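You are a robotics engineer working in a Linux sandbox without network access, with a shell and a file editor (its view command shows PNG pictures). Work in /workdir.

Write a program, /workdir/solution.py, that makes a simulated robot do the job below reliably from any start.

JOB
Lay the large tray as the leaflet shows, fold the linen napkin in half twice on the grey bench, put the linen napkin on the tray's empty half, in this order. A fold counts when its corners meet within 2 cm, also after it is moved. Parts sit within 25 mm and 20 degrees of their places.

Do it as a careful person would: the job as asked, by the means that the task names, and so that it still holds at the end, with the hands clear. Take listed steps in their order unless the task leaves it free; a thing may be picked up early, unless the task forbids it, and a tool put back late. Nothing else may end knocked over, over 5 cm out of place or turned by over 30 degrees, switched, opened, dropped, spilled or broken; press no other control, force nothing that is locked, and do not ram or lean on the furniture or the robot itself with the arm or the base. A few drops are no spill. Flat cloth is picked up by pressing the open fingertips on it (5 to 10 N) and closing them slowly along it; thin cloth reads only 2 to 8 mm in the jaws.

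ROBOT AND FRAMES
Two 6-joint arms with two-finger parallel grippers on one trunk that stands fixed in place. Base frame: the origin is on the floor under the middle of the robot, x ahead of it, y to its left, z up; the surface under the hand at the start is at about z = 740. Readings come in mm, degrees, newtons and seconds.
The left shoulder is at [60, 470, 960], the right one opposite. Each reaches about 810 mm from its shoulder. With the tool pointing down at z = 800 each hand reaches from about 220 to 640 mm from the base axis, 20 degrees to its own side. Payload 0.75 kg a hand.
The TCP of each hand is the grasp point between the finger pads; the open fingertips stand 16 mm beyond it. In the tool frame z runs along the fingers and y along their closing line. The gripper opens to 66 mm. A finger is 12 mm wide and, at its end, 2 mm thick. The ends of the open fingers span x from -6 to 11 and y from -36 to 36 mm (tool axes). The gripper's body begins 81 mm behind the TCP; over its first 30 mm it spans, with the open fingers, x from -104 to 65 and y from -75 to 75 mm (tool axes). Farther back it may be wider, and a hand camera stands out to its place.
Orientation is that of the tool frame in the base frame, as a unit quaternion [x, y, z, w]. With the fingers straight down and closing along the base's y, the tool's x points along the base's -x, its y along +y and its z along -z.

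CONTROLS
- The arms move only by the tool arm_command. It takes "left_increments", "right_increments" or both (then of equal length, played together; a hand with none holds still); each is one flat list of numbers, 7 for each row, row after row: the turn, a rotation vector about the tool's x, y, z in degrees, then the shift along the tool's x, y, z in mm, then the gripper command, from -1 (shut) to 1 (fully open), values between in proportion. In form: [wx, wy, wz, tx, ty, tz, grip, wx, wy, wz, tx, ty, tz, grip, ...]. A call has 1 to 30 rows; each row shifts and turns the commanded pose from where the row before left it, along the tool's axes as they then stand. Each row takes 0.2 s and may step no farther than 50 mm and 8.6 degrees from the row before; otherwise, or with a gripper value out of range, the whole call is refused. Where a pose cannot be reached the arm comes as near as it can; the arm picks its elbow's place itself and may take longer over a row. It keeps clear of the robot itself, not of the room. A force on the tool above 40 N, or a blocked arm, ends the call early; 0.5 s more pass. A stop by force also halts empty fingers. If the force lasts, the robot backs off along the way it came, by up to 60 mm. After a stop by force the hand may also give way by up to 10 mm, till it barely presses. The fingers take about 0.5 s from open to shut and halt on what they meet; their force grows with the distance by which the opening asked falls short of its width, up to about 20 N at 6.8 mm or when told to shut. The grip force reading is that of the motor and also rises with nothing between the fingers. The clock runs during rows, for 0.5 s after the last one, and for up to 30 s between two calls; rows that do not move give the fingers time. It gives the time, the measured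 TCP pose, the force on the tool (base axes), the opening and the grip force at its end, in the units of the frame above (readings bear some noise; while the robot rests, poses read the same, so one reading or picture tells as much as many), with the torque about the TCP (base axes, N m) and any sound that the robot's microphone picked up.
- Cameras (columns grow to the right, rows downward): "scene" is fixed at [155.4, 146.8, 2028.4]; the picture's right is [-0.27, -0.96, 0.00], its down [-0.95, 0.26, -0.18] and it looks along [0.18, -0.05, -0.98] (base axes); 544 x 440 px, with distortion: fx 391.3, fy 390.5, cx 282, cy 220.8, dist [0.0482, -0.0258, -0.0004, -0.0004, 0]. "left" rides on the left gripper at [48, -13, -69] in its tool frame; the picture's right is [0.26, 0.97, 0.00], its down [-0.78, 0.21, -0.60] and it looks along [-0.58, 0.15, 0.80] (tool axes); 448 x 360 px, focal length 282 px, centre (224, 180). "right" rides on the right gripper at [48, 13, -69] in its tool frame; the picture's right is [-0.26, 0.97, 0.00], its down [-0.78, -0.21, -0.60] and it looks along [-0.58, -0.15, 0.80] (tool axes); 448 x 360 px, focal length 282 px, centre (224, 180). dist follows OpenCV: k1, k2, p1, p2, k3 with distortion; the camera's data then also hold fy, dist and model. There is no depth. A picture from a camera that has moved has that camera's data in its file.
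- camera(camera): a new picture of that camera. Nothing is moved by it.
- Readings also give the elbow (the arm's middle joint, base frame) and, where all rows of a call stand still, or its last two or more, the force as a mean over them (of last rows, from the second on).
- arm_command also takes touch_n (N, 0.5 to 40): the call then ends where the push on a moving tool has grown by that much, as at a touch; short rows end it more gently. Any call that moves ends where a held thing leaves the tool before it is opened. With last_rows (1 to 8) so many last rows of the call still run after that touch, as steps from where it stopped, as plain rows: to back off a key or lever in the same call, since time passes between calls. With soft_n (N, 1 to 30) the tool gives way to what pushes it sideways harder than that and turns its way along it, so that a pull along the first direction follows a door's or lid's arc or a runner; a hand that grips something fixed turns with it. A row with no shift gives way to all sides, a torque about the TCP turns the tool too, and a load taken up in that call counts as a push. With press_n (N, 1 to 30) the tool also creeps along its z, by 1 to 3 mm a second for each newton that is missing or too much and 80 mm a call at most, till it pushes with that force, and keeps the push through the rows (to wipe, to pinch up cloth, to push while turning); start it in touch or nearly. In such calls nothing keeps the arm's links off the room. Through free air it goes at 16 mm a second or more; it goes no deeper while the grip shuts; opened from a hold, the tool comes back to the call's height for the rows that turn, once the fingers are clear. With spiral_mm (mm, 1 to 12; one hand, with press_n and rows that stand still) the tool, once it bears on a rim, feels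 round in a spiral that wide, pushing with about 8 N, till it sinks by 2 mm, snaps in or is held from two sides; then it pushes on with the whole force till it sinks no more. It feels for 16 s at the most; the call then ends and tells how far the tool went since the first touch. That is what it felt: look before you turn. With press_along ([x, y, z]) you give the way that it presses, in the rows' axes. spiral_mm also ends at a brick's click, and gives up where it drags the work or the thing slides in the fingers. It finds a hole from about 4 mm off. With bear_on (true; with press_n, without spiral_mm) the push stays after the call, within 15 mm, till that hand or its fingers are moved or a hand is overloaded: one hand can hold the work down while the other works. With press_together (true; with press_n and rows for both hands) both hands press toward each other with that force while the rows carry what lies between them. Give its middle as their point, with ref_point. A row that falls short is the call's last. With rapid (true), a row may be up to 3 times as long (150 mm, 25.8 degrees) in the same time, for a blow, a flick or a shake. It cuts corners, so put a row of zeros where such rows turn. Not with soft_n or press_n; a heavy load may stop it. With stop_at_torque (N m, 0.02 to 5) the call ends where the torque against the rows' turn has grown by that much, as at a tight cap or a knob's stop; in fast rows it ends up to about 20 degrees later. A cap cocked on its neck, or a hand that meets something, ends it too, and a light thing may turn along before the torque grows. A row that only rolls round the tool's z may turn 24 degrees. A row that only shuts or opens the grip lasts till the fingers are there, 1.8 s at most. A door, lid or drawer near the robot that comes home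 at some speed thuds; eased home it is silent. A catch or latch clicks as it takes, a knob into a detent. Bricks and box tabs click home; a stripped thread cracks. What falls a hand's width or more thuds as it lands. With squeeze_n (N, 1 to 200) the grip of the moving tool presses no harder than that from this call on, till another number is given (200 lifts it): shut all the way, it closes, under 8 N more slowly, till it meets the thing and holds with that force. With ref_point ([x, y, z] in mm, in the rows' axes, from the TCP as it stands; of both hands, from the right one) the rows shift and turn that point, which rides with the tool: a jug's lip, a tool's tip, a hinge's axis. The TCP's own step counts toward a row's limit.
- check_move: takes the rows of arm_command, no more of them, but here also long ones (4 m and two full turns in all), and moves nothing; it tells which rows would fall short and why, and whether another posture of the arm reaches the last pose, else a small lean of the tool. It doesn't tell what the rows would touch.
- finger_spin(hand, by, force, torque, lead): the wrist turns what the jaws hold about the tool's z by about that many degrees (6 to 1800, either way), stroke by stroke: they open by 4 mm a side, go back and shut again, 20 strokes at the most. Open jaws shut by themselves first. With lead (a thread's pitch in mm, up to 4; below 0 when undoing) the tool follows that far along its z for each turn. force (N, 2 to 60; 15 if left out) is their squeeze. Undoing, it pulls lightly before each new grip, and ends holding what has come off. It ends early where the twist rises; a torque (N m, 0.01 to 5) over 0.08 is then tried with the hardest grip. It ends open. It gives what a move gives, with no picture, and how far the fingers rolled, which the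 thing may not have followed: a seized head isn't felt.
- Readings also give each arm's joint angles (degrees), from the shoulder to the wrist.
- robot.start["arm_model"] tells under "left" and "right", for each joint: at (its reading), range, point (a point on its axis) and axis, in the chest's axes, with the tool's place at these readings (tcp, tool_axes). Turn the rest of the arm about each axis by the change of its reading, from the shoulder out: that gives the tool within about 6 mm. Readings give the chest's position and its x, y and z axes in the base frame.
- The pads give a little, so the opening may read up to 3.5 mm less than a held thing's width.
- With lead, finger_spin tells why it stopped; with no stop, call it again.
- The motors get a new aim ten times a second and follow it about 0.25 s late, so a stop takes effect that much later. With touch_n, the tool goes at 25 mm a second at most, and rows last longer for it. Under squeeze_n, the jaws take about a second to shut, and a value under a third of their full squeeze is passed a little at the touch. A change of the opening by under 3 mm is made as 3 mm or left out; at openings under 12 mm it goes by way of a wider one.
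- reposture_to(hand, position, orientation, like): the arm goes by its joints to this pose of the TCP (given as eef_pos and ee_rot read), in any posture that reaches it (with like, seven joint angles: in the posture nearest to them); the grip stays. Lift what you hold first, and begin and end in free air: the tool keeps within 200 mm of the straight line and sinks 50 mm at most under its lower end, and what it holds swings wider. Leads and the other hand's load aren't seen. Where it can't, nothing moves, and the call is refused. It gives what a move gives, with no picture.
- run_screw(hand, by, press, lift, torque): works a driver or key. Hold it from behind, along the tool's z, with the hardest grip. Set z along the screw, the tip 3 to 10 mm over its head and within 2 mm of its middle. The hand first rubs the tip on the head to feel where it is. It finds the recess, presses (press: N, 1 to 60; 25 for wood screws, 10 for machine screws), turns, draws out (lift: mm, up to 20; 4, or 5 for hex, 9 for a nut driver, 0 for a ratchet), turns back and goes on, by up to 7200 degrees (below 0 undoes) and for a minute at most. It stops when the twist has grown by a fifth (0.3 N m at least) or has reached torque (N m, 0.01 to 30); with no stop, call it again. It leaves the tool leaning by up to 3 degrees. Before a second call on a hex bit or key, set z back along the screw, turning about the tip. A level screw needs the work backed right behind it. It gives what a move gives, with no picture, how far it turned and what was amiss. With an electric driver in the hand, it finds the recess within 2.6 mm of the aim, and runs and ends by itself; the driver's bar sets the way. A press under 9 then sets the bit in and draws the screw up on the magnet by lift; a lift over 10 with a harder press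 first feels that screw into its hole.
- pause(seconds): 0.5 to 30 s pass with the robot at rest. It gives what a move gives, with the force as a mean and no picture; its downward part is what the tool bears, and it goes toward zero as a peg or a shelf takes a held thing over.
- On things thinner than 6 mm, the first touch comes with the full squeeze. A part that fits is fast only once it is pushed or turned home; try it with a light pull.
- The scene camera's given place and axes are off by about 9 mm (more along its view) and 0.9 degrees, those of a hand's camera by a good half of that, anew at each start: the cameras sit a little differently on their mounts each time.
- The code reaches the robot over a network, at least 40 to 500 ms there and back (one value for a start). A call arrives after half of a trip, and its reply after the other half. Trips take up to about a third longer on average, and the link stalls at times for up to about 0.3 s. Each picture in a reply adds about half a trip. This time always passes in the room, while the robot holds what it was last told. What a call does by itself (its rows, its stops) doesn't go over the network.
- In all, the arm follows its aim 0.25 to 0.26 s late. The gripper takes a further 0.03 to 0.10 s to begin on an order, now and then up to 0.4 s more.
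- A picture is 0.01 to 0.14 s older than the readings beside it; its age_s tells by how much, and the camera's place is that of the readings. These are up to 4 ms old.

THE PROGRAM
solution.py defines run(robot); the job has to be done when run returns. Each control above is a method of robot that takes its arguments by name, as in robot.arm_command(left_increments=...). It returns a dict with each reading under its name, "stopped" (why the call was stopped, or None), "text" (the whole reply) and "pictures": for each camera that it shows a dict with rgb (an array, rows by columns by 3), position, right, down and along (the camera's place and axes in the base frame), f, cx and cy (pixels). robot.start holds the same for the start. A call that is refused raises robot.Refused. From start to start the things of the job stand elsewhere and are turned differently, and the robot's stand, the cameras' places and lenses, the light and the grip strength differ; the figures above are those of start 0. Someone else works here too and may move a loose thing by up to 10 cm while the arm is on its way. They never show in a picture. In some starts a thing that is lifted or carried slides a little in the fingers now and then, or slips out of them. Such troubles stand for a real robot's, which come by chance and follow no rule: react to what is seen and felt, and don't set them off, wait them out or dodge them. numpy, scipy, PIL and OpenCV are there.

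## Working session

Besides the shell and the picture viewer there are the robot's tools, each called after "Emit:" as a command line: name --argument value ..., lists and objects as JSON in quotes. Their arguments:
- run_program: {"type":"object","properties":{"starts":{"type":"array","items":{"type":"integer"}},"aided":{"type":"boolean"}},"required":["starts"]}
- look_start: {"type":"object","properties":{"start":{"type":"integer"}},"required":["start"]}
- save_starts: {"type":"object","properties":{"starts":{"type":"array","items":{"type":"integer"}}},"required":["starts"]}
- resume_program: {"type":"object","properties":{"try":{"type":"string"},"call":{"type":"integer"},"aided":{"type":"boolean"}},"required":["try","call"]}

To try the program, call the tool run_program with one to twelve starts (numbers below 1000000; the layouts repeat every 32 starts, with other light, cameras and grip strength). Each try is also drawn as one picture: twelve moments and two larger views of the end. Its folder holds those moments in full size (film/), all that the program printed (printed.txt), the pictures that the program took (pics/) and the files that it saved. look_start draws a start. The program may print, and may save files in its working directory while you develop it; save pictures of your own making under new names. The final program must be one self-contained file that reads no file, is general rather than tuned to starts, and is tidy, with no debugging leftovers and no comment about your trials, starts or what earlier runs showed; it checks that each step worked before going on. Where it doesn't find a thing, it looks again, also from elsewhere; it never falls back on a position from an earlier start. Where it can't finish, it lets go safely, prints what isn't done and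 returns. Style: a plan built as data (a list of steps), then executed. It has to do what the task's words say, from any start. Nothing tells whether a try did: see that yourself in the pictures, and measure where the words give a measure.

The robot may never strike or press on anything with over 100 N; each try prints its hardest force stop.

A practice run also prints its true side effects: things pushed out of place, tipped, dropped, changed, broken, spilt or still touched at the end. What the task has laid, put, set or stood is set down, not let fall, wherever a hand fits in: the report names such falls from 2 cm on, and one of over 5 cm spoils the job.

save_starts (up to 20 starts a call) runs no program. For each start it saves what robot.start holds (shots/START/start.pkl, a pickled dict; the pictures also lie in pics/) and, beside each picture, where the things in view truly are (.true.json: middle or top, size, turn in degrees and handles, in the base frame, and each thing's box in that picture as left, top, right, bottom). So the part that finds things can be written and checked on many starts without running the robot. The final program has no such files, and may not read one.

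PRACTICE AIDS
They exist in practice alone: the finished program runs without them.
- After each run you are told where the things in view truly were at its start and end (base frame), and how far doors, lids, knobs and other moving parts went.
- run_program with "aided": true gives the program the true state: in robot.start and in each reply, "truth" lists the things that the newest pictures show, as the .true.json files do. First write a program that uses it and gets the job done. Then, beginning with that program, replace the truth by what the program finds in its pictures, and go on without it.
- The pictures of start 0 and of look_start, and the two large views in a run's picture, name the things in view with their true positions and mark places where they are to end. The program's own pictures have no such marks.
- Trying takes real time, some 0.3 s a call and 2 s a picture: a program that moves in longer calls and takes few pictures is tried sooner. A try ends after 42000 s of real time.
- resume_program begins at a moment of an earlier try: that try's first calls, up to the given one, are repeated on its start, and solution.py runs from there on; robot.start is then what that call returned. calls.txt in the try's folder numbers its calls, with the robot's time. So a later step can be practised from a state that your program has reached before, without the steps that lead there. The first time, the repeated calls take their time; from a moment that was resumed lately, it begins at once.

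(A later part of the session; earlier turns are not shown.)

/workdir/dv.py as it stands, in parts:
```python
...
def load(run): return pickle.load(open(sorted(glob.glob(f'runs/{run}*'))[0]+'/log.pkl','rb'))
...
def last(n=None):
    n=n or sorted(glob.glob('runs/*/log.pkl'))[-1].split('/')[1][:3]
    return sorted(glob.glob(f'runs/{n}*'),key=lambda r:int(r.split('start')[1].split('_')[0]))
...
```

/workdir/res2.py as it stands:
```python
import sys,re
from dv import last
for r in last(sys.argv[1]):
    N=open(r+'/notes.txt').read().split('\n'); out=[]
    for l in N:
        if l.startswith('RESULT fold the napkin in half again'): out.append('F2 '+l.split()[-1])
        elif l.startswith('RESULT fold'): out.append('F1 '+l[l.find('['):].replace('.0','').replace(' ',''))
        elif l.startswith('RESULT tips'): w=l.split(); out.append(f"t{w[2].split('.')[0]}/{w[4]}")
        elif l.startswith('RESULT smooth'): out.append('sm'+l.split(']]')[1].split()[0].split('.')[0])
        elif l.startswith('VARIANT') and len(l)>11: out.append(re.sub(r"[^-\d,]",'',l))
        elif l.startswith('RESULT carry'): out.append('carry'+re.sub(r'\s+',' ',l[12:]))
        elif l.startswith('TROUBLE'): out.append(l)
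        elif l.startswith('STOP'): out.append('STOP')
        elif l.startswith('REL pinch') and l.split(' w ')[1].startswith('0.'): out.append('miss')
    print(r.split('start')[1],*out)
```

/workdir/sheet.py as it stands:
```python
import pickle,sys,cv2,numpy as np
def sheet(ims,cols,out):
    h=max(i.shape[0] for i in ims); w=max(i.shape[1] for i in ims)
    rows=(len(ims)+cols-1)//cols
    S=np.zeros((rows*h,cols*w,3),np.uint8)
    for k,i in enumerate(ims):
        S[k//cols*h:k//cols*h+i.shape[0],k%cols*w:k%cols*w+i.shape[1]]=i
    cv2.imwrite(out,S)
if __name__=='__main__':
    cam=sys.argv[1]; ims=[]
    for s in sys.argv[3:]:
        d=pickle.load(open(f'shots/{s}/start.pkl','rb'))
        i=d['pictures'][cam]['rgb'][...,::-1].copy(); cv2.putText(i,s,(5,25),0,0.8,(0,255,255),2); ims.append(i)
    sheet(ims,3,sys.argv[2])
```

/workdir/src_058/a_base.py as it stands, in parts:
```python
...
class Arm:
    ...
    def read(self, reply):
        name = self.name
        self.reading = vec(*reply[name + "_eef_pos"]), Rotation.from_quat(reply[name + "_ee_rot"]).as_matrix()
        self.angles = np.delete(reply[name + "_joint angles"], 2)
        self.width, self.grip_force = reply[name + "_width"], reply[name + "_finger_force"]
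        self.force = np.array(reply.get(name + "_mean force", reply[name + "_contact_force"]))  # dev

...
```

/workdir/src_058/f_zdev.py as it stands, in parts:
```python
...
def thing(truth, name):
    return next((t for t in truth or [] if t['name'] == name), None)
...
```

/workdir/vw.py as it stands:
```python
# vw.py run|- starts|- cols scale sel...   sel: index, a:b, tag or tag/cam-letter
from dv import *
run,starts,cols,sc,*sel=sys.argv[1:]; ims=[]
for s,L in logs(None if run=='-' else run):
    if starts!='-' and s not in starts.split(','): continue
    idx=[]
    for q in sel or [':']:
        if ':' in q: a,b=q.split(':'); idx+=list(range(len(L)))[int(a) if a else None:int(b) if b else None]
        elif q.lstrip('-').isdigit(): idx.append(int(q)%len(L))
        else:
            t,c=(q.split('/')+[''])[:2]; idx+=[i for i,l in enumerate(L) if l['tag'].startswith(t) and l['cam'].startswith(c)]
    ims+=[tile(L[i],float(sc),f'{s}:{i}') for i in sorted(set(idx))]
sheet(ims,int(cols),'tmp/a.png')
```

Emit:
run_program --starts '[384,385,386,387,388,389,390,391,392,393,394,399]' --aided true

```text
start 384: the program ran to its end; ended at 461 s after 226 calls; force stops 0; side effects: none; picture: runs/059_start384/film.png
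truly, at the start (base frame, mm): green saucer middle [326.0, 265.0, 751.0], turned -85.0 degrees; green cup middle [639.0, 252.0, 771.0], turned 117.0 degrees; sugar sachet middle [566.0, -303.0, 781.0], turned -78.0 degrees; linen napkin middle [400.0, -50.0, 740.0], its own corners [[255.0, 85.0, 740.0], [265.0, -195.0, 740.0], [545.0, -185.0, 740.0], [535.0, 95.0, 740.0]], 100% lying open; grey bench top [560.0, -150.0, 740.0], turned -90.0 degrees; tray's empty half top [390.0, -332.0, 748.0], turned -90.0 degrees; large wooden tray middle [390.0, -415.0, 748.0], turned -90.0 degrees
truly, at the end (base frame, mm): green saucer middle [426.0, -497.0, 759.0], turned -84.0 degrees; green cup middle [405.0, -500.0, 786.0], turned -170.0 degrees; sugar sachet middle [311.0, -498.0, 750.0], turned 0.0 degrees; linen napkin middle [397.0, -332.0, 753.0], its own corners [[341.0, -273.0, 748.0], [340.0, -277.0, 750.0], [336.0, -270.0, 758.0], [341.0, -270.0, 748.0]], 17% lying open; grey bench top [560.0, -150.0, 740.0], turned -90.0 degrees; tray's empty half top [390.0, -332.0, 748.0], turned -90.0 degrees; large wooden tray middle [390.0, -415.0, 748.0], turned -90.0 degrees

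start 385: the program ran to its end; ended at 557 s after 280 calls; force stops 0; side effects: none; picture: runs/059_start385/film.png
truly, at the start (base frame, mm): green saucer middle [337.0, 254.0, 751.0], turned -117.0 degrees; green cup middle [594.0, 213.0, 771.0], turned 32.0 degrees; sugar sachet middle [635.0, -357.0, 781.0], turned -95.0 degrees; linen napkin middle [450.0, -50.0, 740.0], its own corners [[305.0, 85.0, 740.0], [315.0, -195.0, 740.0], [595.0, -185.0, 740.0], [585.0, 95.0, 740.0]], 100% lying open; grey bench top [610.0, -150.0, 740.0], turned -90.0 degrees; tray's empty half top [440.0, -332.0, 748.0], turned -90.0 degrees; large wooden tray middle [440.0, -415.0, 748.0], turned -90.0 degrees; sugar holder middle [635.0, -357.0, 752.0], turned -95.0 degrees; leaflet middle [806.0, -377.0, 873.0], turned -96.0 degrees
truly, at the end (base frame, mm): green saucer middle [481.0, -503.0, 759.0], turned -116.0 degrees; green cup middle [469.0, -504.0, 786.0], turned -173.0 degrees; sugar sachet middle [361.0, -499.0, 750.0], turned 0.0 degrees; linen napkin middle [432.0, -329.0, 753.0], its own corners [[384.0, -271.0, 748.0], [374.0, -282.0, 755.0], [371.0, -279.0, 750.0], [379.0, -266.0, 748.0]], 17% lying open; grey bench top [610.0, -150.0, 740.0], turned -90.0 degrees; tray's empty half top [440.0, -332.0, 748.0], turned -90.0 degrees; large wooden tray middle [440.0, -415.0, 748.0], turned -90.0 degrees

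start 386: the program ran to its end; ended at 532 s after 236 calls; force stops 0; side effects: none; picture: runs/059_start386/film.png
truly, at the start (base frame, mm): green saucer middle [366.0, 304.0, 751.0], turned -102.0 degrees; green cup middle [646.0, 289.0, 771.0], turned 149.0 degrees; sugar sachet middle [629.0, -267.0, 781.0], turned -84.0 degrees; linen napkin middle [450.0, 50.0, 740.0], its own corners [[305.0, 185.0, 740.0], [315.0, -95.0, 740.0], [595.0, -85.0, 740.0], [585.0, 195.0, 740.0]], 100% lying open; grey bench top [610.0, -50.0, 740.0], turned -90.0 degrees; tray's empty half top [440.0, -232.0, 748.0], turned -90.0 degrees; brass finial middle [400.0, -1040.0, 775.0], turned -90.0 degrees; brass finial middle [450.0, -1040.0, 775.0], turned -90.0 degrees
truly, at the end (base frame, mm): green saucer middle [474.0, -397.0, 759.0], turned -102.0 degrees; green cup middle [462.0, -396.0, 787.0], turned -179.0 degrees; sugar sachet middle [358.0, -405.0, 750.0], turned 180.0 degrees; linen napkin middle [438.0, -235.0, 753.0], its own corners [[382.0, -163.0, 748.0], [389.0, -168.0, 752.0], [386.0, -162.0, 754.0], [380.0, -171.0, 749.0]], 18% lying open; grey bench top [610.0, -50.0, 740.0], turned -90.0 degrees; tray's empty half top [440.0, -232.0, 748.0], turned -90.0 degrees; large wooden tray middle [440.0, -315.0, 748.0], turned -90.0 degrees

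start 387: the program ran to its end; ended at 519 s after 245 calls; force stops 0; side effects: none; picture: runs/059_start387/film.png
truly, at the start (base frame, mm): green saucer middle [417.0, 437.0, 751.0], turned 99.0 degrees; green cup middle [656.0, 191.0, 771.0], turned 133.0 degrees; sugar sachet middle [572.0, -59.0, 781.0], turned -113.0 degrees; linen napkin middle [343.0, 234.0, 740.0], its own corners [[204.0, 375.0, 740.0], [202.0, 95.0, 740.0], [482.0, 93.0, 740.0], [484.0, 373.0, 740.0]], 100% lying open; grey bench top [560.0, 100.0, 740.0], turned -90.0 degrees; tray's empty half top [390.0, -82.0, 748.0], turned -90.0 degrees; large wooden tray middle [390.0, -165.0, 748.0], turned -90.0 degrees; sugar holder middle [572.0, -59.0, 752.0], turned -113.0 degrees
truly, at the end (base frame, mm): green saucer middle [426.0, -253.0, 759.0], turned 101.0 degrees; green cup middle [418.0, -252.0, 787.0], turned 176.0 degrees; sugar sachet middle [314.0, -257.0, 750.0], turned -176.0 degrees; linen napkin middle [384.0, -89.0, 752.0], its own corners [[337.0, -18.0, 748.0], [331.0, -30.0, 749.0], [331.0, -24.0, 748.0], [335.0, -21.0, 749.0]], 16% lying open; grey bench top [560.0, 100.0, 740.0], turned -90.0 degrees; tray's empty half top [390.0, -82.0, 748.0], turned -90.0 degrees

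start 388: the program ran to its end; ended at 525 s after 242 calls; force stops 0; side effects: none; picture: runs/059_start388/film.png
truly, at the start (base frame, mm): green saucer middle [359.0, 208.0, 751.0], turned -117.0 degrees; green cup middle [550.0, 223.0, 771.0], turned -72.0 degrees; sugar sachet middle [649.0, -346.0, 781.0], turned -92.0 degrees; linen napkin middle [481.0, -106.0, 740.0], its own corners [[335.0, 28.0, 740.0], [347.0, -252.0, 740.0], [627.0, -240.0, 740.0], [615.0, 40.0, 740.0]], 100% lying open; grey bench top [610.0, -200.0, 740.0], turned -90.0 degrees; tray's empty half top [440.0, -382.0, 748.0], turned -90.0 degrees; large wooden tray middle [440.0, -465.0, 748.0], turned -90.0 degrees
truly, at the end (base frame, mm): green saucer middle [477.0, -548.0, 759.0], turned -116.0 degrees; green cup middle [465.0, -550.0, 786.0], turned -174.0 degrees; sugar sachet middle [360.0, -549.0, 750.0], turned -1.0 degrees; linen napkin middle [452.0, -381.0, 753.0], its own corners [[392.0, -331.0, 749.0], [392.0, -334.0, 749.0], [391.0, -323.0, 748.0], [392.0, -334.0, 749.0]], 14% lying open; grey bench top [610.0, -200.0, 740.0], turned -90.0 degrees; tray's empty half top [440.0, -382.0, 748.0], turned -90.0 degrees; large wooden tray middle [440.0, -465.0, 748.0], turned -90.0 degrees

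start 389: the program ran to its end; ended at 461 s after 236 calls; force stops 0; side effects: none; picture: runs/059_start389/film.png
truly, at the start (base frame, mm): green saucer middle [366.0, 333.0, 751.0], turned 16.0 degrees; green cup middle [634.0, 200.0, 771.0], turned 46.0 degrees; sugar sachet middle [580.0, -113.0, 781.0], turned -66.0 degrees; linen napkin middle [400.0, 0.0, 740.0], its own corners [[255.0, 135.0, 740.0], [265.0, -145.0, 740.0], [545.0, -135.0, 740.0], [535.0, 145.0, 740.0]], 100% lying open; grey bench top [560.0, -100.0, 740.0], turned -90.0 degrees; tray's empty half top [390.0, -282.0, 748.0], turned -90.0 degrees; microwave power dial middle [550.0, 876.0, 1104.0], turned to 180.0 degrees (shut 0.0, open 180.0); microwave timer dial middle [550.0, 876.0, 1007.0], turned to 0.0 degrees (shut 0.0, open 300.0); large wooden tray middle [390.0, -365.0, 748.0], turned -90.0 degrees; sugar holder middle [580.0, -113.0, 752.0], turned -66.0 degrees
truly, at the end (base frame, mm): green saucer middle [429.0, -449.0, 759.0], turned 14.0 degrees; green cup middle [417.0, -451.0, 786.0], turned -176.0 degrees; sugar sachet middle [311.0, -452.0, 750.0], turned 0.0 degrees; linen napkin middle [384.0, -295.0, 753.0], its own corners [[328.0, -234.0, 748.0], [320.0, -242.0, 751.0], [315.0, -228.0, 751.0], [324.0, -231.0, 749.0]], 18% lying open; grey bench top [560.0, -100.0, 740.0], turned -90.0 degrees; tray's empty half top [390.0, -282.0, 748.0], turned -90.0 degrees; large wooden tray middle [390.0, -365.0, 748.0], turned -90.0 degrees
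truly, parts that move: microwave power dial turns from 0 (shut) to 180 (open) degrees: 180 at the start, 180 to 180 on the way, 180 at the end; microwave timer dial turns from 0 (shut) to 300 (open) degrees: 0 at the start, 0 to 0 on the way, 0 at the end

start 390: the program ran to its end; ended at 469 s after 205 calls; force stops 0; side effects: none; picture: runs/059_start390/film.png
truly, at the start (base frame, mm): green saucer middle [329.0, 146.0, 751.0], turned 71.0 degrees; green cup middle [638.0, 179.0, 771.0], turned -68.0 degrees; sugar sachet middle [625.0, -276.0, 781.0], turned -76.0 degrees; linen napkin middle [450.0, -100.0, 740.0], its own corners [[305.0, 35.0, 740.0], [315.0, -245.0, 740.0], [595.0, -235.0, 740.0], [585.0, 45.0, 740.0]], 100% lying open; grey bench top [610.0, -200.0, 740.0], turned -90.0 degrees; tray's empty half top [440.0, -382.0, 748.0], turned -90.0 degrees; large wooden tray middle [440.0, -465.0, 748.0], turned -90.0 degrees; sugar holder middle [625.0, -276.0, 752.0], turned -76.0 degrees
truly, at the end (base frame, mm): green saucer middle [479.0, -544.0, 759.0], turned 42.0 degrees; green cup middle [466.0, -550.0, 787.0], turned 173.0 degrees; sugar sachet middle [362.0, -554.0, 750.0], turned 180.0 degrees; linen napkin middle [436.0, -379.0, 753.0], its own corners [[359.0, -335.0, 750.0], [363.0, -337.0, 749.0], [369.0, -327.0, 748.0], [366.0, -329.0, 750.0]], 17% lying open; grey bench top [610.0, -200.0, 740.0], turned -90.0 degrees; tray's empty half top [440.0, -382.0, 748.0], turned -90.0 degrees; large wooden tray middle [440.0, -465.0, 748.0], turned -90.0 degrees

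start 391: the program ran to its end; ended at 516 s after 256 calls; force stops 0; side effects: none; picture: runs/059_start391/film.png
truly, at the start (base frame, mm): green saucer middle [338.0, 184.0, 751.0], turned -86.0 degrees; green cup middle [524.0, 92.0, 771.0], turned -37.0 degrees; sugar sachet middle [629.0, -354.0, 781.0], turned -80.0 degrees; linen napkin middle [450.0, -150.0, 740.0], its own corners [[305.0, -15.0, 740.0], [315.0, -295.0, 740.0], [595.0, -285.0, 740.0], [585.0, -5.0, 740.0]], 100% lying open; grey bench top [610.0, -250.0, 740.0], turned -90.0 degrees; tray's empty half top [440.0, -432.0, 748.0], turned -90.0 degrees; microwave timer dial middle [600.0, 727.0, 1007.0], turned to 0.0 degrees (shut 0.0, open 300.0); microwave power dial middle [600.0, 727.0, 1104.0], turned to 180.0 degrees (shut 0.0, open 180.0); large wooden tray middle [440.0, -515.0, 748.0], turned -90.0 degrees; sugar holder middle [629.0, -354.0, 752.0], turned -80.0 degrees
truly, at the end (base frame, mm): green saucer middle [479.0, -605.0, 759.0], turned 62.0 degrees; green cup middle [466.0, -604.0, 786.0], turned -176.0 degrees; sugar sachet middle [362.0, -602.0, 750.0], turned -1.0 degrees; linen napkin middle [439.0, -419.0, 753.0], its own corners [[377.0, -367.0, 751.0], [379.0, -363.0, 753.0], [377.0, -362.0, 752.0], [380.0, -368.0, 752.0]], 17% lying open; grey bench top [610.0, -250.0, 740.0], turned -90.0 degrees; tray's empty half top [440.0, -432.0, 748.0], turned -90.0 degrees; large wooden tray middle [440.0, -515.0, 748.0], turned -90.0 degrees
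truly, parts that move: microwave timer dial turns from 0 (shut) to 300 (open) degrees: 0 at the start, 0 to 0 on the way, 0 at the end; microwave power dial turns from 0 (shut) to 180 (open) degrees: 180 at the start, 180 to 180 on the way, 180 at the end

start 392: the program ran to its end; ended at 511 s after 221 calls; force stops 0; side effects: none; picture: runs/059_start392/film.png
truly, at the start (base frame, mm): green saucer middle [335.0, 175.0, 751.0], turned 176.0 degrees; green cup middle [521.0, 274.0, 771.0], turned 164.0 degrees; sugar sachet middle [624.0, -261.0, 781.0], turned -106.0 degrees; linen napkin middle [450.0, -50.0, 740.0], its own corners [[305.0, 85.0, 740.0], [315.0, -195.0, 740.0], [595.0, -185.0, 740.0], [585.0, 95.0, 740.0]], 100% lying open; grey bench top [610.0, -150.0, 740.0], turned -90.0 degrees; tray's empty half top [440.0, -332.0, 748.0], turned -90.0 degrees; large wooden tray middle [440.0, -415.0, 748.0], turned -90.0 degrees
truly, at the end (base frame, mm): green saucer middle [475.0, -499.0, 759.0], turned 149.0 degrees; green cup middle [456.0, -493.0, 788.0], turned 179.0 degrees; sugar sachet middle [358.0, -505.0, 750.0], turned -179.0 degrees; linen napkin middle [440.0, -331.0, 753.0], its own corners [[386.0, -269.0, 748.0], [379.0, -279.0, 751.0], [373.0, -270.0, 751.0], [378.0, -272.0, 748.0]], 17% lying open; grey bench top [610.0, -150.0, 740.0], turned -90.0 degrees; tray's empty half top [440.0, -332.0, 748.0], turned -90.0 degrees; large wooden tray middle [440.0, -415.0, 748.0], turned -90.0 degrees

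start 393: the program ran to its end; ended at 617 s after 292 calls; force stops 0; side effects: none; picture: runs/059_start393/film.png
truly, at the start (base frame, mm): green saucer middle [356.0, 323.0, 751.0], turned -86.0 degrees; green cup middle [665.0, 180.0, 771.0], turned -74.0 degrees; sugar sachet middle [629.0, -223.0, 781.0], turned -75.0 degrees; linen napkin middle [442.0, 42.0, 740.0], its own corners [[290.0, 168.0, 740.0], [316.0, -110.0, 740.0], [594.0, -84.0, 740.0], [568.0, 194.0, 740.0]], 100% lying open; grey bench top [610.0, -50.0, 740.0], turned -90.0 degrees; tray's empty half top [440.0, -232.0, 748.0], turned -90.0 degrees; brass finial middle [400.0, -1040.0, 775.0], turned -90.0 degrees
truly, at the end (base frame, mm): green saucer middle [478.0, -399.0, 759.0], turned -86.0 degrees; green cup middle [464.0, -399.0, 786.0], turned 179.0 degrees; sugar sachet middle [361.0, -403.0, 750.0], turned 180.0 degrees; linen napkin middle [427.0, -236.0, 753.0], its own corners [[369.0, -192.0, 748.0], [375.0, -184.0, 750.0], [367.0, -179.0, 761.0], [370.0, -196.0, 749.0]], 16% lying open; grey bench top [610.0, -50.0, 740.0], turned -90.0 degrees; tray's empty half top [440.0, -232.0, 748.0], turned -90.0 degrees; large wooden tray middle [440.0, -315.0, 748.0], turned -90.0 degrees
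The napkin's corners are not seen to meet.

start 394: the program ran to its end; ended at 528 s after 277 calls; force stops 0; side effects: none; picture: runs/059_start394/film.png
truly, at the start (base frame, mm): green saucer middle [368.0, 233.0, 751.0], turned -86.0 degrees; green cup middle [552.0, 271.0, 771.0], turned 130.0 degrees; sugar sachet middle [582.0, -230.0, 781.0], turned -88.0 degrees; linen napkin middle [381.0, -53.0, 740.0], its own corners [[248.0, 94.0, 740.0], [234.0, -186.0, 740.0], [514.0, -200.0, 740.0], [528.0, 80.0, 740.0]], 100% lying open; grey bench top [560.0, -150.0, 740.0], turned -90.0 degrees; tray's empty half top [390.0, -332.0, 748.0], turned -90.0 degrees; large wooden tray middle [390.0, -415.0, 748.0], turned -90.0 degrees; sugar holder middle [582.0, -230.0, 752.0], turned -88.0 degrees; leaflet middle [732.0, -438.0, 873.0], turned -92.0 degrees
truly, at the end (base frame, mm): green saucer middle [428.0, -495.0, 759.0], turned -120.0 degrees; green cup middle [409.0, -492.0, 786.0], turned -173.0 degrees; sugar sachet middle [308.0, -495.0, 750.0], turned -1.0 degrees; linen napkin middle [398.0, -331.0, 753.0], its own corners [[343.0, -280.0, 748.0], [348.0, -280.0, 755.0], [348.0, -275.0, 750.0], [342.0, -281.0, 749.0]], 15% lying open; grey bench top [560.0, -150.0, 740.0], turned -90.0 degrees; tray's empty half top [390.0, -332.0, 748.0], turned -90.0 degrees; large wooden tray middle [390.0, -415.0, 748.0], turned -90.0 degrees

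start 399: the program ran to its end; ended at 518 s after 247 calls; force stops 0; side effects: none; picture: runs/059_start399/film.png
truly, at the start (base frame, mm): green saucer middle [417.0, 281.0, 751.0], turned 174.0 degrees; green cup middle [701.0, 188.0, 771.0], turned 86.0 degrees; sugar sachet middle [622.0, -116.0, 781.0], turned -87.0 degrees; linen napkin middle [450.0, 50.0, 740.0], its own corners [[305.0, 185.0, 740.0], [315.0, -95.0, 740.0], [595.0, -85.0, 740.0], [585.0, 195.0, 740.0]], 100% lying open; grey bench top [610.0, -50.0, 740.0], turned -90.0 degrees; tray's empty half top [440.0, -232.0, 748.0], turned -90.0 degrees; large wooden tray middle [440.0, -315.0, 748.0], turned -90.0 degrees; sugar holder middle [622.0, -116.0, 752.0], turned -87.0 degrees; leaflet middle [793.0, -252.0, 873.0], turned -96.0 degrees
truly, at the end (base frame, mm): green saucer middle [481.0, -400.0, 759.0], turned -176.0 degrees; green cup middle [468.0, -402.0, 786.0], turned -179.0 degrees; sugar sachet middle [361.0, -400.0, 750.0], turned 0.0 degrees; linen napkin middle [433.0, -1.0, 743.0], its own corners [[285.0, 53.0, 740.0], [318.0, -125.0, 740.0], [594.0, -95.0, 743.0], [496.0, 163.0, 740.0]], 78% lying open; grey bench top [610.0, -50.0, 740.0], turned -90.0 degrees; tray's empty half top [440.0, -233.0, 748.0], turned -89.0 degrees; large wooden tray middle [441.0, -316.0, 748.0], turned -89.0 degrees
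Could not fold the napkin in half: the napkin cannot be made out anywhere.
Not done: fold the napkin in half; fold the napkin in half again; make the napkin's corners meet; put the napkin on the tray's empty half; make the napkin's corners meet on the tray; see that the tray is still laid.
```

```bash
cd /workdir; python3 res2.py 059; python3 t58.py 059; grep -n -v -e '^see ' -e '^corners' -e '^front' -e '^sighting' runs/059_start399/notes.txt | cut -c1-230 | sed -n 14,110p
```

```text
384 F1 [16,11,11,16] F2 14 t6/14 carry [ 2.4 -6. 0. ] -4.58 t15/15 t9/12
385 F1 [17,18,18,17] F2 17 t18/17 t14/16 carry [-10.6 -3.2 0. ] -3.52 t19/18 t18/18
386 F1 [5,4,4,5] F2 16 t9/16 carry [-7. -7.6 0. ] -11.88 t12/12
387 F1 [3,3,3,3] F2 12 t15/12 t7/4 carry [-16. -11.2 0. ] -10.01 t12/13
388 F1 [5,10,10,5] F2 15 t15/15 t5/10 carry [ 1. -5.8 0. ] -2.9 t5/11
389 F1 [15,14,14,15] F2 15 t13/15 carry [-14. -18.8 0. ] -2.31 t12/15
390 F1 [4,5,5,4] F2 13 t14/13 carry [-15.6 -3.9 0. ] 6.41 t13/13
391 STOP F1 [5,7,7,5] F2 8 t10/8 carry [-3.4 2.3 0. ] -2.3 t19/12 t11/7
392 F1 [13,10,10,13] F2 9 t9/9 carry [-5.5 -0.7 0. ] 3.09 t9/13
393 F1 [16,17,17,16] F2 41 tNone/41 tNone/41 tNone/41 tNone/41 carry [-17.2 -13.9 0. ] 4.04 t34/34 t24/24 t23/24 t19/21
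394 F1 [14,14,14,14] F2 30 t25/30 t16/17 carry [ 0.6 -7. 0. ] -7.45 t18/18 t13/9
399 STOP TROUBLE fold the napkin in half the napkin cannot be made out anywhere
384 w+1 F1 -15  -9 | w [1.9, 2.1] [1.9, 1.9] [1.9, 1.9] z[2.4, 2.3] | bo,bi,ti rel to: [  8, -4] [  2,  8] [ 11,  5] = 13 seen 6 
385 w+1 F1 -16 -18 | w [6.0, 6.7] [1.9, 2.3] [1.9, 2.3] z[1.4, 3.5] | bo,bi,ti rel to: [  7,  5] [ 14, 10] [  7, 15] = 17 seen 18 
386 w+1 F1  -3  -3 | w [1.9, 2.2] [1.9, 2.2] [1.9, 2.2] z[2.5, 2.9] | bo,bi,ti rel to: [  8, -2] [ 11, -9] [  3,  4] = 15 seen 10 
387 w+1 F1  -2  -1 | w [2.1, 5.5] [2.1, 2.1] [2.1, 2.1] z[2.4, 1.9] | bo,bi,ti rel to: [ -5,  6] [  0,  0] [  5, -1] = 12 seen 16 
388 w-1 F1   5  10 | w [2.2, 2.2] [2.2, 2.2] [2.0, 2.2] z[3.0, 2.2] | bo,bi,ti rel to: [  1,  4] [  4,-11] [  3, -5] = 15 seen 15 
389 w+1 F1 -14 -13 | w [1.9, 1.9] [1.9, 1.9] [1.9, 1.9] z[2.4, 3.1] | bo,bi,ti rel to: [ -5,  5] [ -3, 11] [  4, 14] = 15 seen 13 
390 w-1 F1   3  -3 | w [3.3, 2.2] [1.9, 2.2] [1.9, 2.2] z[2.2, 1.9] | bo,bi,ti rel to: [  1,  0] [  6,-10] [ 10, -8] = 13 seen 15 
391 w-1 F1   3  -5 | w [1.9, 2.1] [1.9, 2.1] [1.9, 2.1] z[1.7, 2.7] | bo,bi,ti rel to: [  3, -2] [  3, -3] [  7, -4] = 8 seen 10 
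392 w+1 F1 -12  -8 | w [1.9, 2.3] [1.9, 2.3] [1.9, 2.3] z[2.6, 2.8] | bo,bi,ti rel to: [ -3,  3] [  4,  3] [  5,  8] = 9 seen 10 
393 w+1 F1 -15 -16 | w [2.3, 1.8] [1.8, 2.3] [1.8, 2.3] z[2.5, 2.1] | bo,bi,ti rel to: [ 27, -9] [ 14,  2] [ -2, 16] = 39 seen 41 
394 w+1 F1 -14 -13 | w [2.4, 2.1] [2.1, 2.4] [2.1, 2.4] z[3.1, 2.1] | bo,bi,ti rel to: [  9, -4] [  6,  5] [ -4, 16] = 24 seen 25 
28:pic 12 scene calibrate None
30:napkin only [ -0.5  -0.2   0.1   0.9   1.3   2.2 -13.2   8.2  10.3  -0.2   0.4  -0.1   0.4  -0.2   0.4  -0.2  -1.   -1.3  -6.5  -2.    4.    0.2  -0.7  -0.   -0.9  -3.1  -2.4  -1.    0.4   1.   -5.9 -17.6   1.3] [(0.24), (0.32)
31:with fingers [ -0.5  -0.3   0.1   0.9   1.3   2.3 -12.6   9.3  11.5  -0.2   0.4   0.3   0.4  -0.4   0.6  -0.2  -1.1  -0.9  -7.2  -0.6   5.3   0.3  -0.7  -0.1  -0.7  -2.8  -2.2  -1.    0.3   0.8  -5.8 -17.1   1.1] [(0.23), (0.36
32:RESULT calibrate the arms and the cameras 53.7 
33:pic 13 scene survey None
38:handle 0.75 84.0 True
40:pic 14 right locate leaflet None
42:ERR leaflet [ 6. -2.  0.] -2
43:pic 15 right locate tray None
45:ERR tray [0.2 1.4 0. ] 0
46:pic 16 right front None
48:RESULT find the things on the bench 74.1 
49:pic 17 left locate saucer None
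51:ERR saucer [-2.6  0.9  0. ] 
52:bring saucer [414.4 281.9 740. ] 0.0 goal [ 479.2 -401.6  748. ] off 686.57 0.0
53:passing -14.82 -12.91 0.0 0.0
54:passing 16.9 10.79 0.0 0.0
55:plan saucer left [410.  20. 740.] 0.0 ease 10.79 tool [-0.0, -0.77, -0.64] [-0.0, -0.77, -0.64]
56:pic 18 left hover saucer None
57:hover saucer 0.2 [-2.5 -1.9  0. ]
58:arrived saucer [ 0.7  0.6 -0.4]
59:pic 19 left shut None
60:shut l t=97.9 pos [414.9 349.  766.4] lag [-5.5 -1.1 -6.3] [ 0.   1.  -0.2] F [-0.4  1.4  3.6] w 6.0 g 28.1 stop None
61:pic 20 left over None
62:over l t=103.3 pos [410.4  93.  799.5] lag [-0.3 -0.7 -6.2] [0.3 0.5 0.1] F [-4.8  4.9  1.9] w 5.0 g 28.1 stop None
63:pic 21 left down None
64:down l t=106.0 pos [412.3  84.8 770.9] lag [-1.  -0.3 -6.6] [ 0.5  0.3 -0.1] F [-5.4  4.3  4.3] w 4.8 g 28.1 stop None
65:pic 22 right locate saucer None
67:ERR saucer [-1.1  2.1  0. ] 
68:bring saucer [411.9   8.1 740. ] 0.0 goal [ 479.2 -401.6  748. ] off 415.25 0.0
69:passing 8.17 8.17 0.0 0.0
70:plan saucer right [ 479.2 -401.6  748. ] 0 ease 8.17 tool [0.0, 0.67, -0.74] [0.0, 0.67, -0.74]
71:pic 23 right hover saucer None
72:hover saucer 0.4 [-2.5  1.2  0. ]
73:arrived saucer [-0.   0.1 -0.6]
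74:pic 24 right shut None
75:shut r t=139.2 pos [413.1 -54.3 767.1] lag [-2.  -0.7 -7.2] [-0.3  0.4 -0. ] F [-7.  -6.   4.9] w 7.2 g 27.5 stop None
76:STOP 144.8 stopped in row 10 (right hand): the held thing left the tool; the commanded pose is now the measured one [('right', [436.0, -213.0, 805.0], [1.0, -0.0, -1.0])]
77:pic 25 right over None
78:over r t=144.8 pos [ 436.1 -212.6  804.7] lag [-0.  -0.8 -5. ] [0.  0.6 0. ] F [ 0.6 -0.4 -0.6] w 0.0 g 21.8 stop stopped in row 10 (right hand): the held thing left the tool; the commanded pose is now the measured one
79:pic 26 right locate saucer None
81:pic 27 right locate saucer None
83:ERR saucer [ 4.5 13.5 11. ] 
84:bring saucer [430.5 -79.5 740. ] 0.0 goal [ 479.2 -401.6  748. ] off 325.8 0.0
85:passing 8.17 8.17 0.0 0.0
86:plan saucer right [ 479.2 -401.6  748. ] 0 ease 8.17 tool [0.0, 0.67, -0.74] [0.0, 0.67, -0.74]
87:pic 28 right hover saucer None
88:hover saucer 0.18 [-33.1  19.4   0. ]
89:pic 29 right locate saucer None
91:ERR saucer [10.7  2.2 11. ] 
92:bring saucer [436.7 -90.8 740. ] 0.0 goal [ 479.2 -401.6  748. ] off 313.77 0.0
93:passing 8.17 8.17 0.0 0.0
94:plan saucer right [ 479.2 -401.6  748. ] 0 ease 8.17 tool [0.0, 0.67, -0.74] [0.0, 0.67, -0.74]
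95:pic 30 right hover saucer None
96:hover saucer 0.18 [-40.6  34.4   0. ]
97:pic 31 right locate saucer None
99:ERR saucer [10.1  3.5 11. ] 
100:bring saucer [436.1 -89.5 740. ] 0.0 goal [ 479.2 -401.6  748. ] off 315.09 0.0
101:passing 8.17 8.17 0.0 0.0
102:plan saucer right [ 479.2 -401.6  748. ] 0 ease 8.17 tool [0.0, 0.67, -0.74] [0.0, 0.67, -0.74]
103:pic 32 right hover saucer None
104:hover saucer 0.18 [-39.4  31.9   0. ]
105:arrived saucer [ 4.6 -0.7  4.5]
106:pic 33 right shut None
107:shut r t=222.0 pos [ 437.1 -151.8  765.3] lag [ 3.4 -1.1  0.5] [ 0.2  0.1 -0.4] F [-2.1 -2.2  4. ] w 0.0 g 19.5 stop None
108:pic 34 right locate saucer None
110:ERR saucer [-1.   1.4  0. ] 
111:bring saucer [418.  -47.6 740. ] 0.0 goal [ 479.2 -401.6  748. ] off 359.26 0.0
112:passing 8.17 8.17 0.0 0.0
113:plan saucer right [ 479.2 -401.6  748. ] 0 ease 8.17 tool [-0.17, 0.65, -0.74] [-0.17, 0.65, -0.74]
114:pic 35 right hover saucer None
115:hover saucer 0.19 [1.2 1.9 0. ]
116:arrived saucer [ 7.5 -2.   7.5]
117:pic 36 right shut None
118:shut r t=246.8 pos [ 436.1 -107.6  766.7] lag [ 5.3 -2.4  1.9] [ 0.2 -0.2 -0.7] F [-3.4 -4.9 10.1] w 5.8 g 28.4 stop None
119:pic 37 right over None
120:over r t=255.1 pos [ 494.8 -458.4  799.3] lag [-1.3 -1.1 -5.3] [0.1 0.7 0. ] F [-11.1   4.8   1.1] w 3.8 g 27.4 stop None
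121:pic 38 right down None
122:down r t=258.4 pos [ 494.5 -461.6  774.9] lag [0.6 0.5 4.8] [-0.4 -0.5  0.1] F [10.6 -3.2 -3.9] w 5.0 g 27.8 stop None
123:pic 39 right locate saucer None
125:ERR saucer [0.9 1.1 0. ] 
126:pic 40 right locate tray None
128:ERR tray [-0.8  1.5  0. ] 0
129:bring saucer [ 464.9 -387.9  748. ] 0 goal [ 480.4 -402.   748. ] off 20.98 0.0
130:passing 12.9 12.3 0.0 0.0
131:plan saucer right [ 480.4 -402.   748. ] 0 ease 12.3 tool [0.38, 0.66, -0.64] [0.38, 0.66, -0.64]
132:pic 41 right hover saucer None
133:hover saucer 0.49 [1.9 0.  0. ]
134:arrived saucer [ 0.7 -0.7 -0.7]
135:pic 42 right shut None
136:shut r t=281.9 pos [ 432.5 -446.1  774.3] lag [ 0.1  0.3 -4.8] [-0.   0.4  0. ] F [-6.   1.6  5.2] w 5.2 g 28.3 stop None
137:pic 43 right over None
138:over r t=287.2 pos [ 444.6 -461.9  811.9] lag [-0.2 -0.6 -4.1] [0.4 0.5 0. ] F [-5.4  3.6  2.7] w 4.5 g 28.8 stop None
139:pic 44 right down None
140:down r t=290.2 pos [ 447.3 -460.4  776.1] lag [ 4.5 -1.3  4.8] [-0.6 -0.9  0.1] F [-3.  -0.9 -3.3] w 5.0 g 27.9 stop None
141:pic 45 right locate saucer None
143:ERR saucer [1.3 0.8 0. ] 
```

View /workdir/runs/059_start399/film.png

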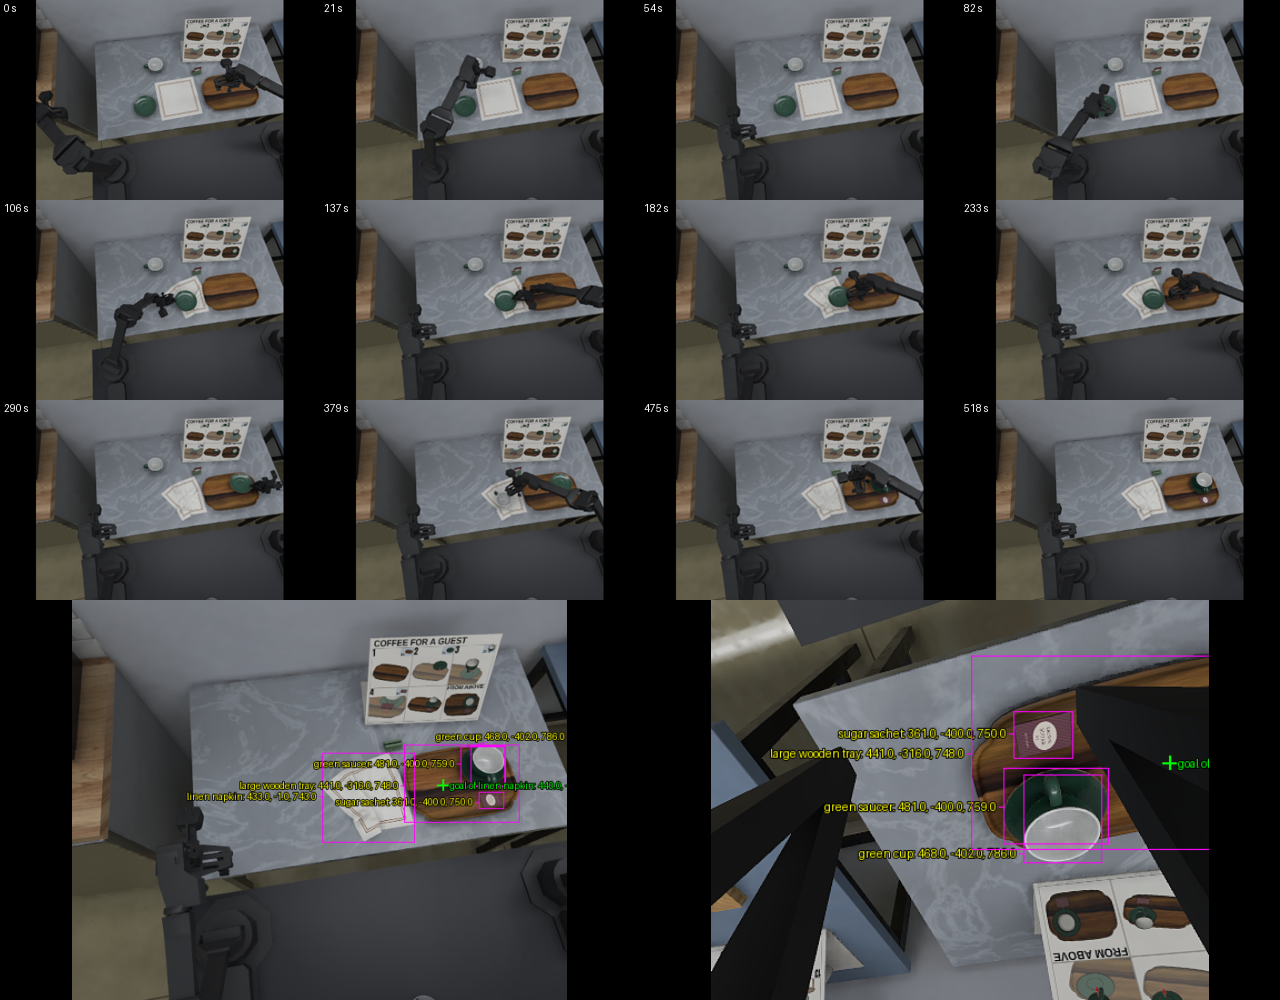

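```bash
cd /workdir && python3 vw.py 059 399 3 1 19 20 21 24 25 36; cat > t68.py <<'E'
# saucer carry: truth tilt and lowest z at shut / over
from dv import *
for run in sys.argv[1:]:
  for r in last(run):
    if not glob.glob(r+'/log.pkl'): continue
    L=pickle.load(open(r+'/log.pkl','rb')); N=open(r+'/notes.txt').read().split('\n'); pos={int(l.split()[1]):k for k,l in enumerate(N) if l.startswith('pic ')}
    out=[]
    for i,l in enumerate(L):
        if l['tag']=='over':
            plan=[x for x in N[:pos[i]] if x.startswith('plan ')][-1].split()
            if plan[1]!='saucer': continue
            t=thing(l['truth'],'green saucer'); a=l['arms'][l['cam']]
            out.append(f"{l['cam'][0]} w{a['width']} "+(f"tilt {t['tilt']:.0f} z {t['foot_top_z']}" if t else 'none'))
    print(run,r.split('start')[1],int(r.split('start')[1])%32,' | '.join(out))
E
python3 t68.py 059 053 041; cat dv.py | head -30
```

```text
059 384 0 r w4.5 tilt 3 z [785.0, 817.0]
059 385 1 l w5.2 tilt 3 z [772.0, 802.0] | r w4.5 tilt 3 z [787.0, 818.0]
059 386 2 l w4.5 tilt 1 z [778.0, 801.0] | r w4.8 tilt 2 z [791.0, 817.0]
059 387 3 l w4.6 tilt 2 z [771.0, 800.0] | r w4.8 tilt 1 z [792.0, 816.0]
059 388 4 r w4.8 tilt 2 z [784.0, 813.0]
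059 389 5 l w4.3 tilt 3 z [769.0, 802.0] | r w4.3 tilt 2 z [788.0, 816.0]
059 390 6 r w4.4 tilt 4 z [781.0, 817.0]
059 391 7 r w4.6 tilt 3 z [784.0, 817.0]
059 392 8 r w4.6 tilt 2 z [788.0, 816.0]
059 393 9 l w4.4 tilt 0 z [778.0, 801.0] | r w5.1 tilt 3 z [786.0, 817.0]
059 394 10 l w4.8 tilt 4 z [778.0, 811.0] | r w4.8 tilt 2 z [783.0, 811.0]
059 399 15 l w5.0 tilt 0 z [777.0, 800.0] | r w0.0 tilt 13 z [729.0, 790.0] | r w3.8 tilt 2 z [775.0, 805.0] | r w4.5 tilt 2 z [793.0, 819.0]
053 320 0 l w4.8 tilt 4 z [776.0, 811.0] | r w4.3 tilt 1 z [788.0, 814.0]
053 321 1 l w5.0 tilt 3 z [772.0, 803.0] | r w4.4 tilt 4 z [789.0, 820.0]
053 322 2 l w4.6 tilt 1 z [773.0, 798.0] | r w4.7 tilt 2 z [790.0, 817.0]
053 323 3 l w3.8 tilt 1 z [774.0, 800.0] | r w4.3 tilt 2 z [792.0, 819.0]
053 324 4 l w5.0 tilt 1 z [782.0, 807.0] | r w4.4 tilt 4 z [780.0, 814.0]
053 325 5 l w4.8 tilt 1 z [775.0, 800.0] | r w4.5 tilt 2 z [789.0, 818.0]
053 326 6 r w4.4 tilt 2 z [784.0, 812.0]
053 327 7 l w5.0 tilt 0 z [784.0, 807.0] | r w4.4 tilt 3 z [784.0, 816.0]
053 332 12 r w4.8 tilt 3 z [776.0, 808.0]
053 333 13 r w4.9 tilt 4 z [777.0, 812.0]
053 334 14 l w5.2 tilt 2 z [781.0, 807.0] | r w4.8 tilt 3 z [783.0, 817.0]
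053 335 15 l w4.7 tilt 1 z [776.0, 800.0] | r w0.0 tilt 1 z [739.0, 764.0] | r w4.8 tilt 2 z [784.0, 811.0]
041 256 0 l w4.3 tilt 2 z [781.0, 809.0] | r w0.0 tilt 0 z [740.0, 762.0] | r w4.6 tilt 3 z [783.0, 815.0]
041 257 1 l w5.0 tilt 3 z [774.0, 804.0] | r w5.0 tilt 2 z [787.0, 817.0]
041 258 2 l w4.3 tilt 0 z [776.0, 799.0] | r w4.3 tilt 2 z [792.0, 819.0]
041 259 3 l w4.3 tilt 2 z [775.0, 802.0] | r w4.3 tilt 3 z [790.0, 821.0]
041 260 4 r w4.8 tilt 3 z [783.0, 812.0]
041 261 5 l w5.0 tilt 2 z [772.0, 800.0] | r w4.3 tilt 3 z [786.0, 819.0] | r w5.0 tilt 0 z [791.0, 813.0]
041 262 6 r w4.6 tilt 3 z [783.0, 817.0]
041 263 7 l w5.0 tilt 0 z [782.0, 804.0] | r w4.7 tilt 1 z [786.0, 810.0]
041 264 8 r w4.4 tilt 1 z [792.0, 816.0]
041 265 9 l w4.4 tilt 3 z [773.0, 801.0] | r w4.9 tilt 1 z [789.0, 814.0]
041 266 10 l w4.5 tilt 3 z [779.0, 811.0] | r w4.5 tilt 3 z [782.0, 815.0]
041 267 11 l w4.6 tilt 3 z [772.0, 803.0] | r w4.6 tilt 2 z [789.0, 817.0]
import glob,sys,time
src=''.join(open(f).read() for f in sorted(glob.glob('src/*.py')))
src=src.replace('__CAL__','{}').replace('__STATE__','None')
exec(compile(src,'solution_src','exec'))
open('tmp/solution_src.py','w').write(src)
from sheet import sheet
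def load(run): return pickle.load(open(sorted(glob.glob(f'runs/{run}*'))[0]+'/log.pkl','rb'))
def arm_of(l,name=None):
    a=Arm.__new__(Arm); a.__dict__.update(l['arms'][name or l['cam']]); return a
def view_of(l):
    v=View(l['pic'])
    if l['cam']=='scene': return v.shifted(l['scene_error'])
    a=arm_of(l); return a.calibrated(v,a.angles,a.errors)
def canvas(v,sc=1):
    return cv2.resize(v.rgb[...,::-1].astype(np.uint8),None,fx=sc,fy=sc,interpolation=cv2.INTER_CUBIC)
def dots(im,px,col=(0,0,255),sc=1,r=1):
    for p in np.reshape(px,(-1,2)):
        if np.all(np.abs(p)<3000): cv2.circle(im,tuple(np.int32(((p+.5)*sc-.5)*16)),int(r*16),col,-1,cv2.LINE_AA,4)
def last(n=None):
    n=n or sorted(glob.glob('runs/*/log.pkl'))[-1].split('/')[1][:3]
    return sorted(glob.glob(f'runs/{n}*'),key=lambda r:int(r.split('start')[1].split('_')[0]))
def logs(n=None): return [(r.split('start')[1],pickle.load(open(r+'/log.pkl','rb'))) for r in last(n) if glob.glob(r+'/log.pkl')]
def tile(l,sc,label=''):
    im=l['pic']['rgb'][...,::-1].copy()
    im=cv2.rotate(im,cv2.ROTATE_180) if l['cam']!='scene' else cv2.resize(im,(448,360),interpolation=cv2.INTER_AREA)
    im=cv2.resize(im,None,fx=sc,fy=sc,interpolation=cv2.INTER_AREA if sc<1 else cv2.INTER_CUBIC)
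    cv2.putText(im,f"{label} {l['cam'][0]} {l['tag']}",(4,14),0,0.45,(0,255,255),1,cv2.LINE_AA); return im
```

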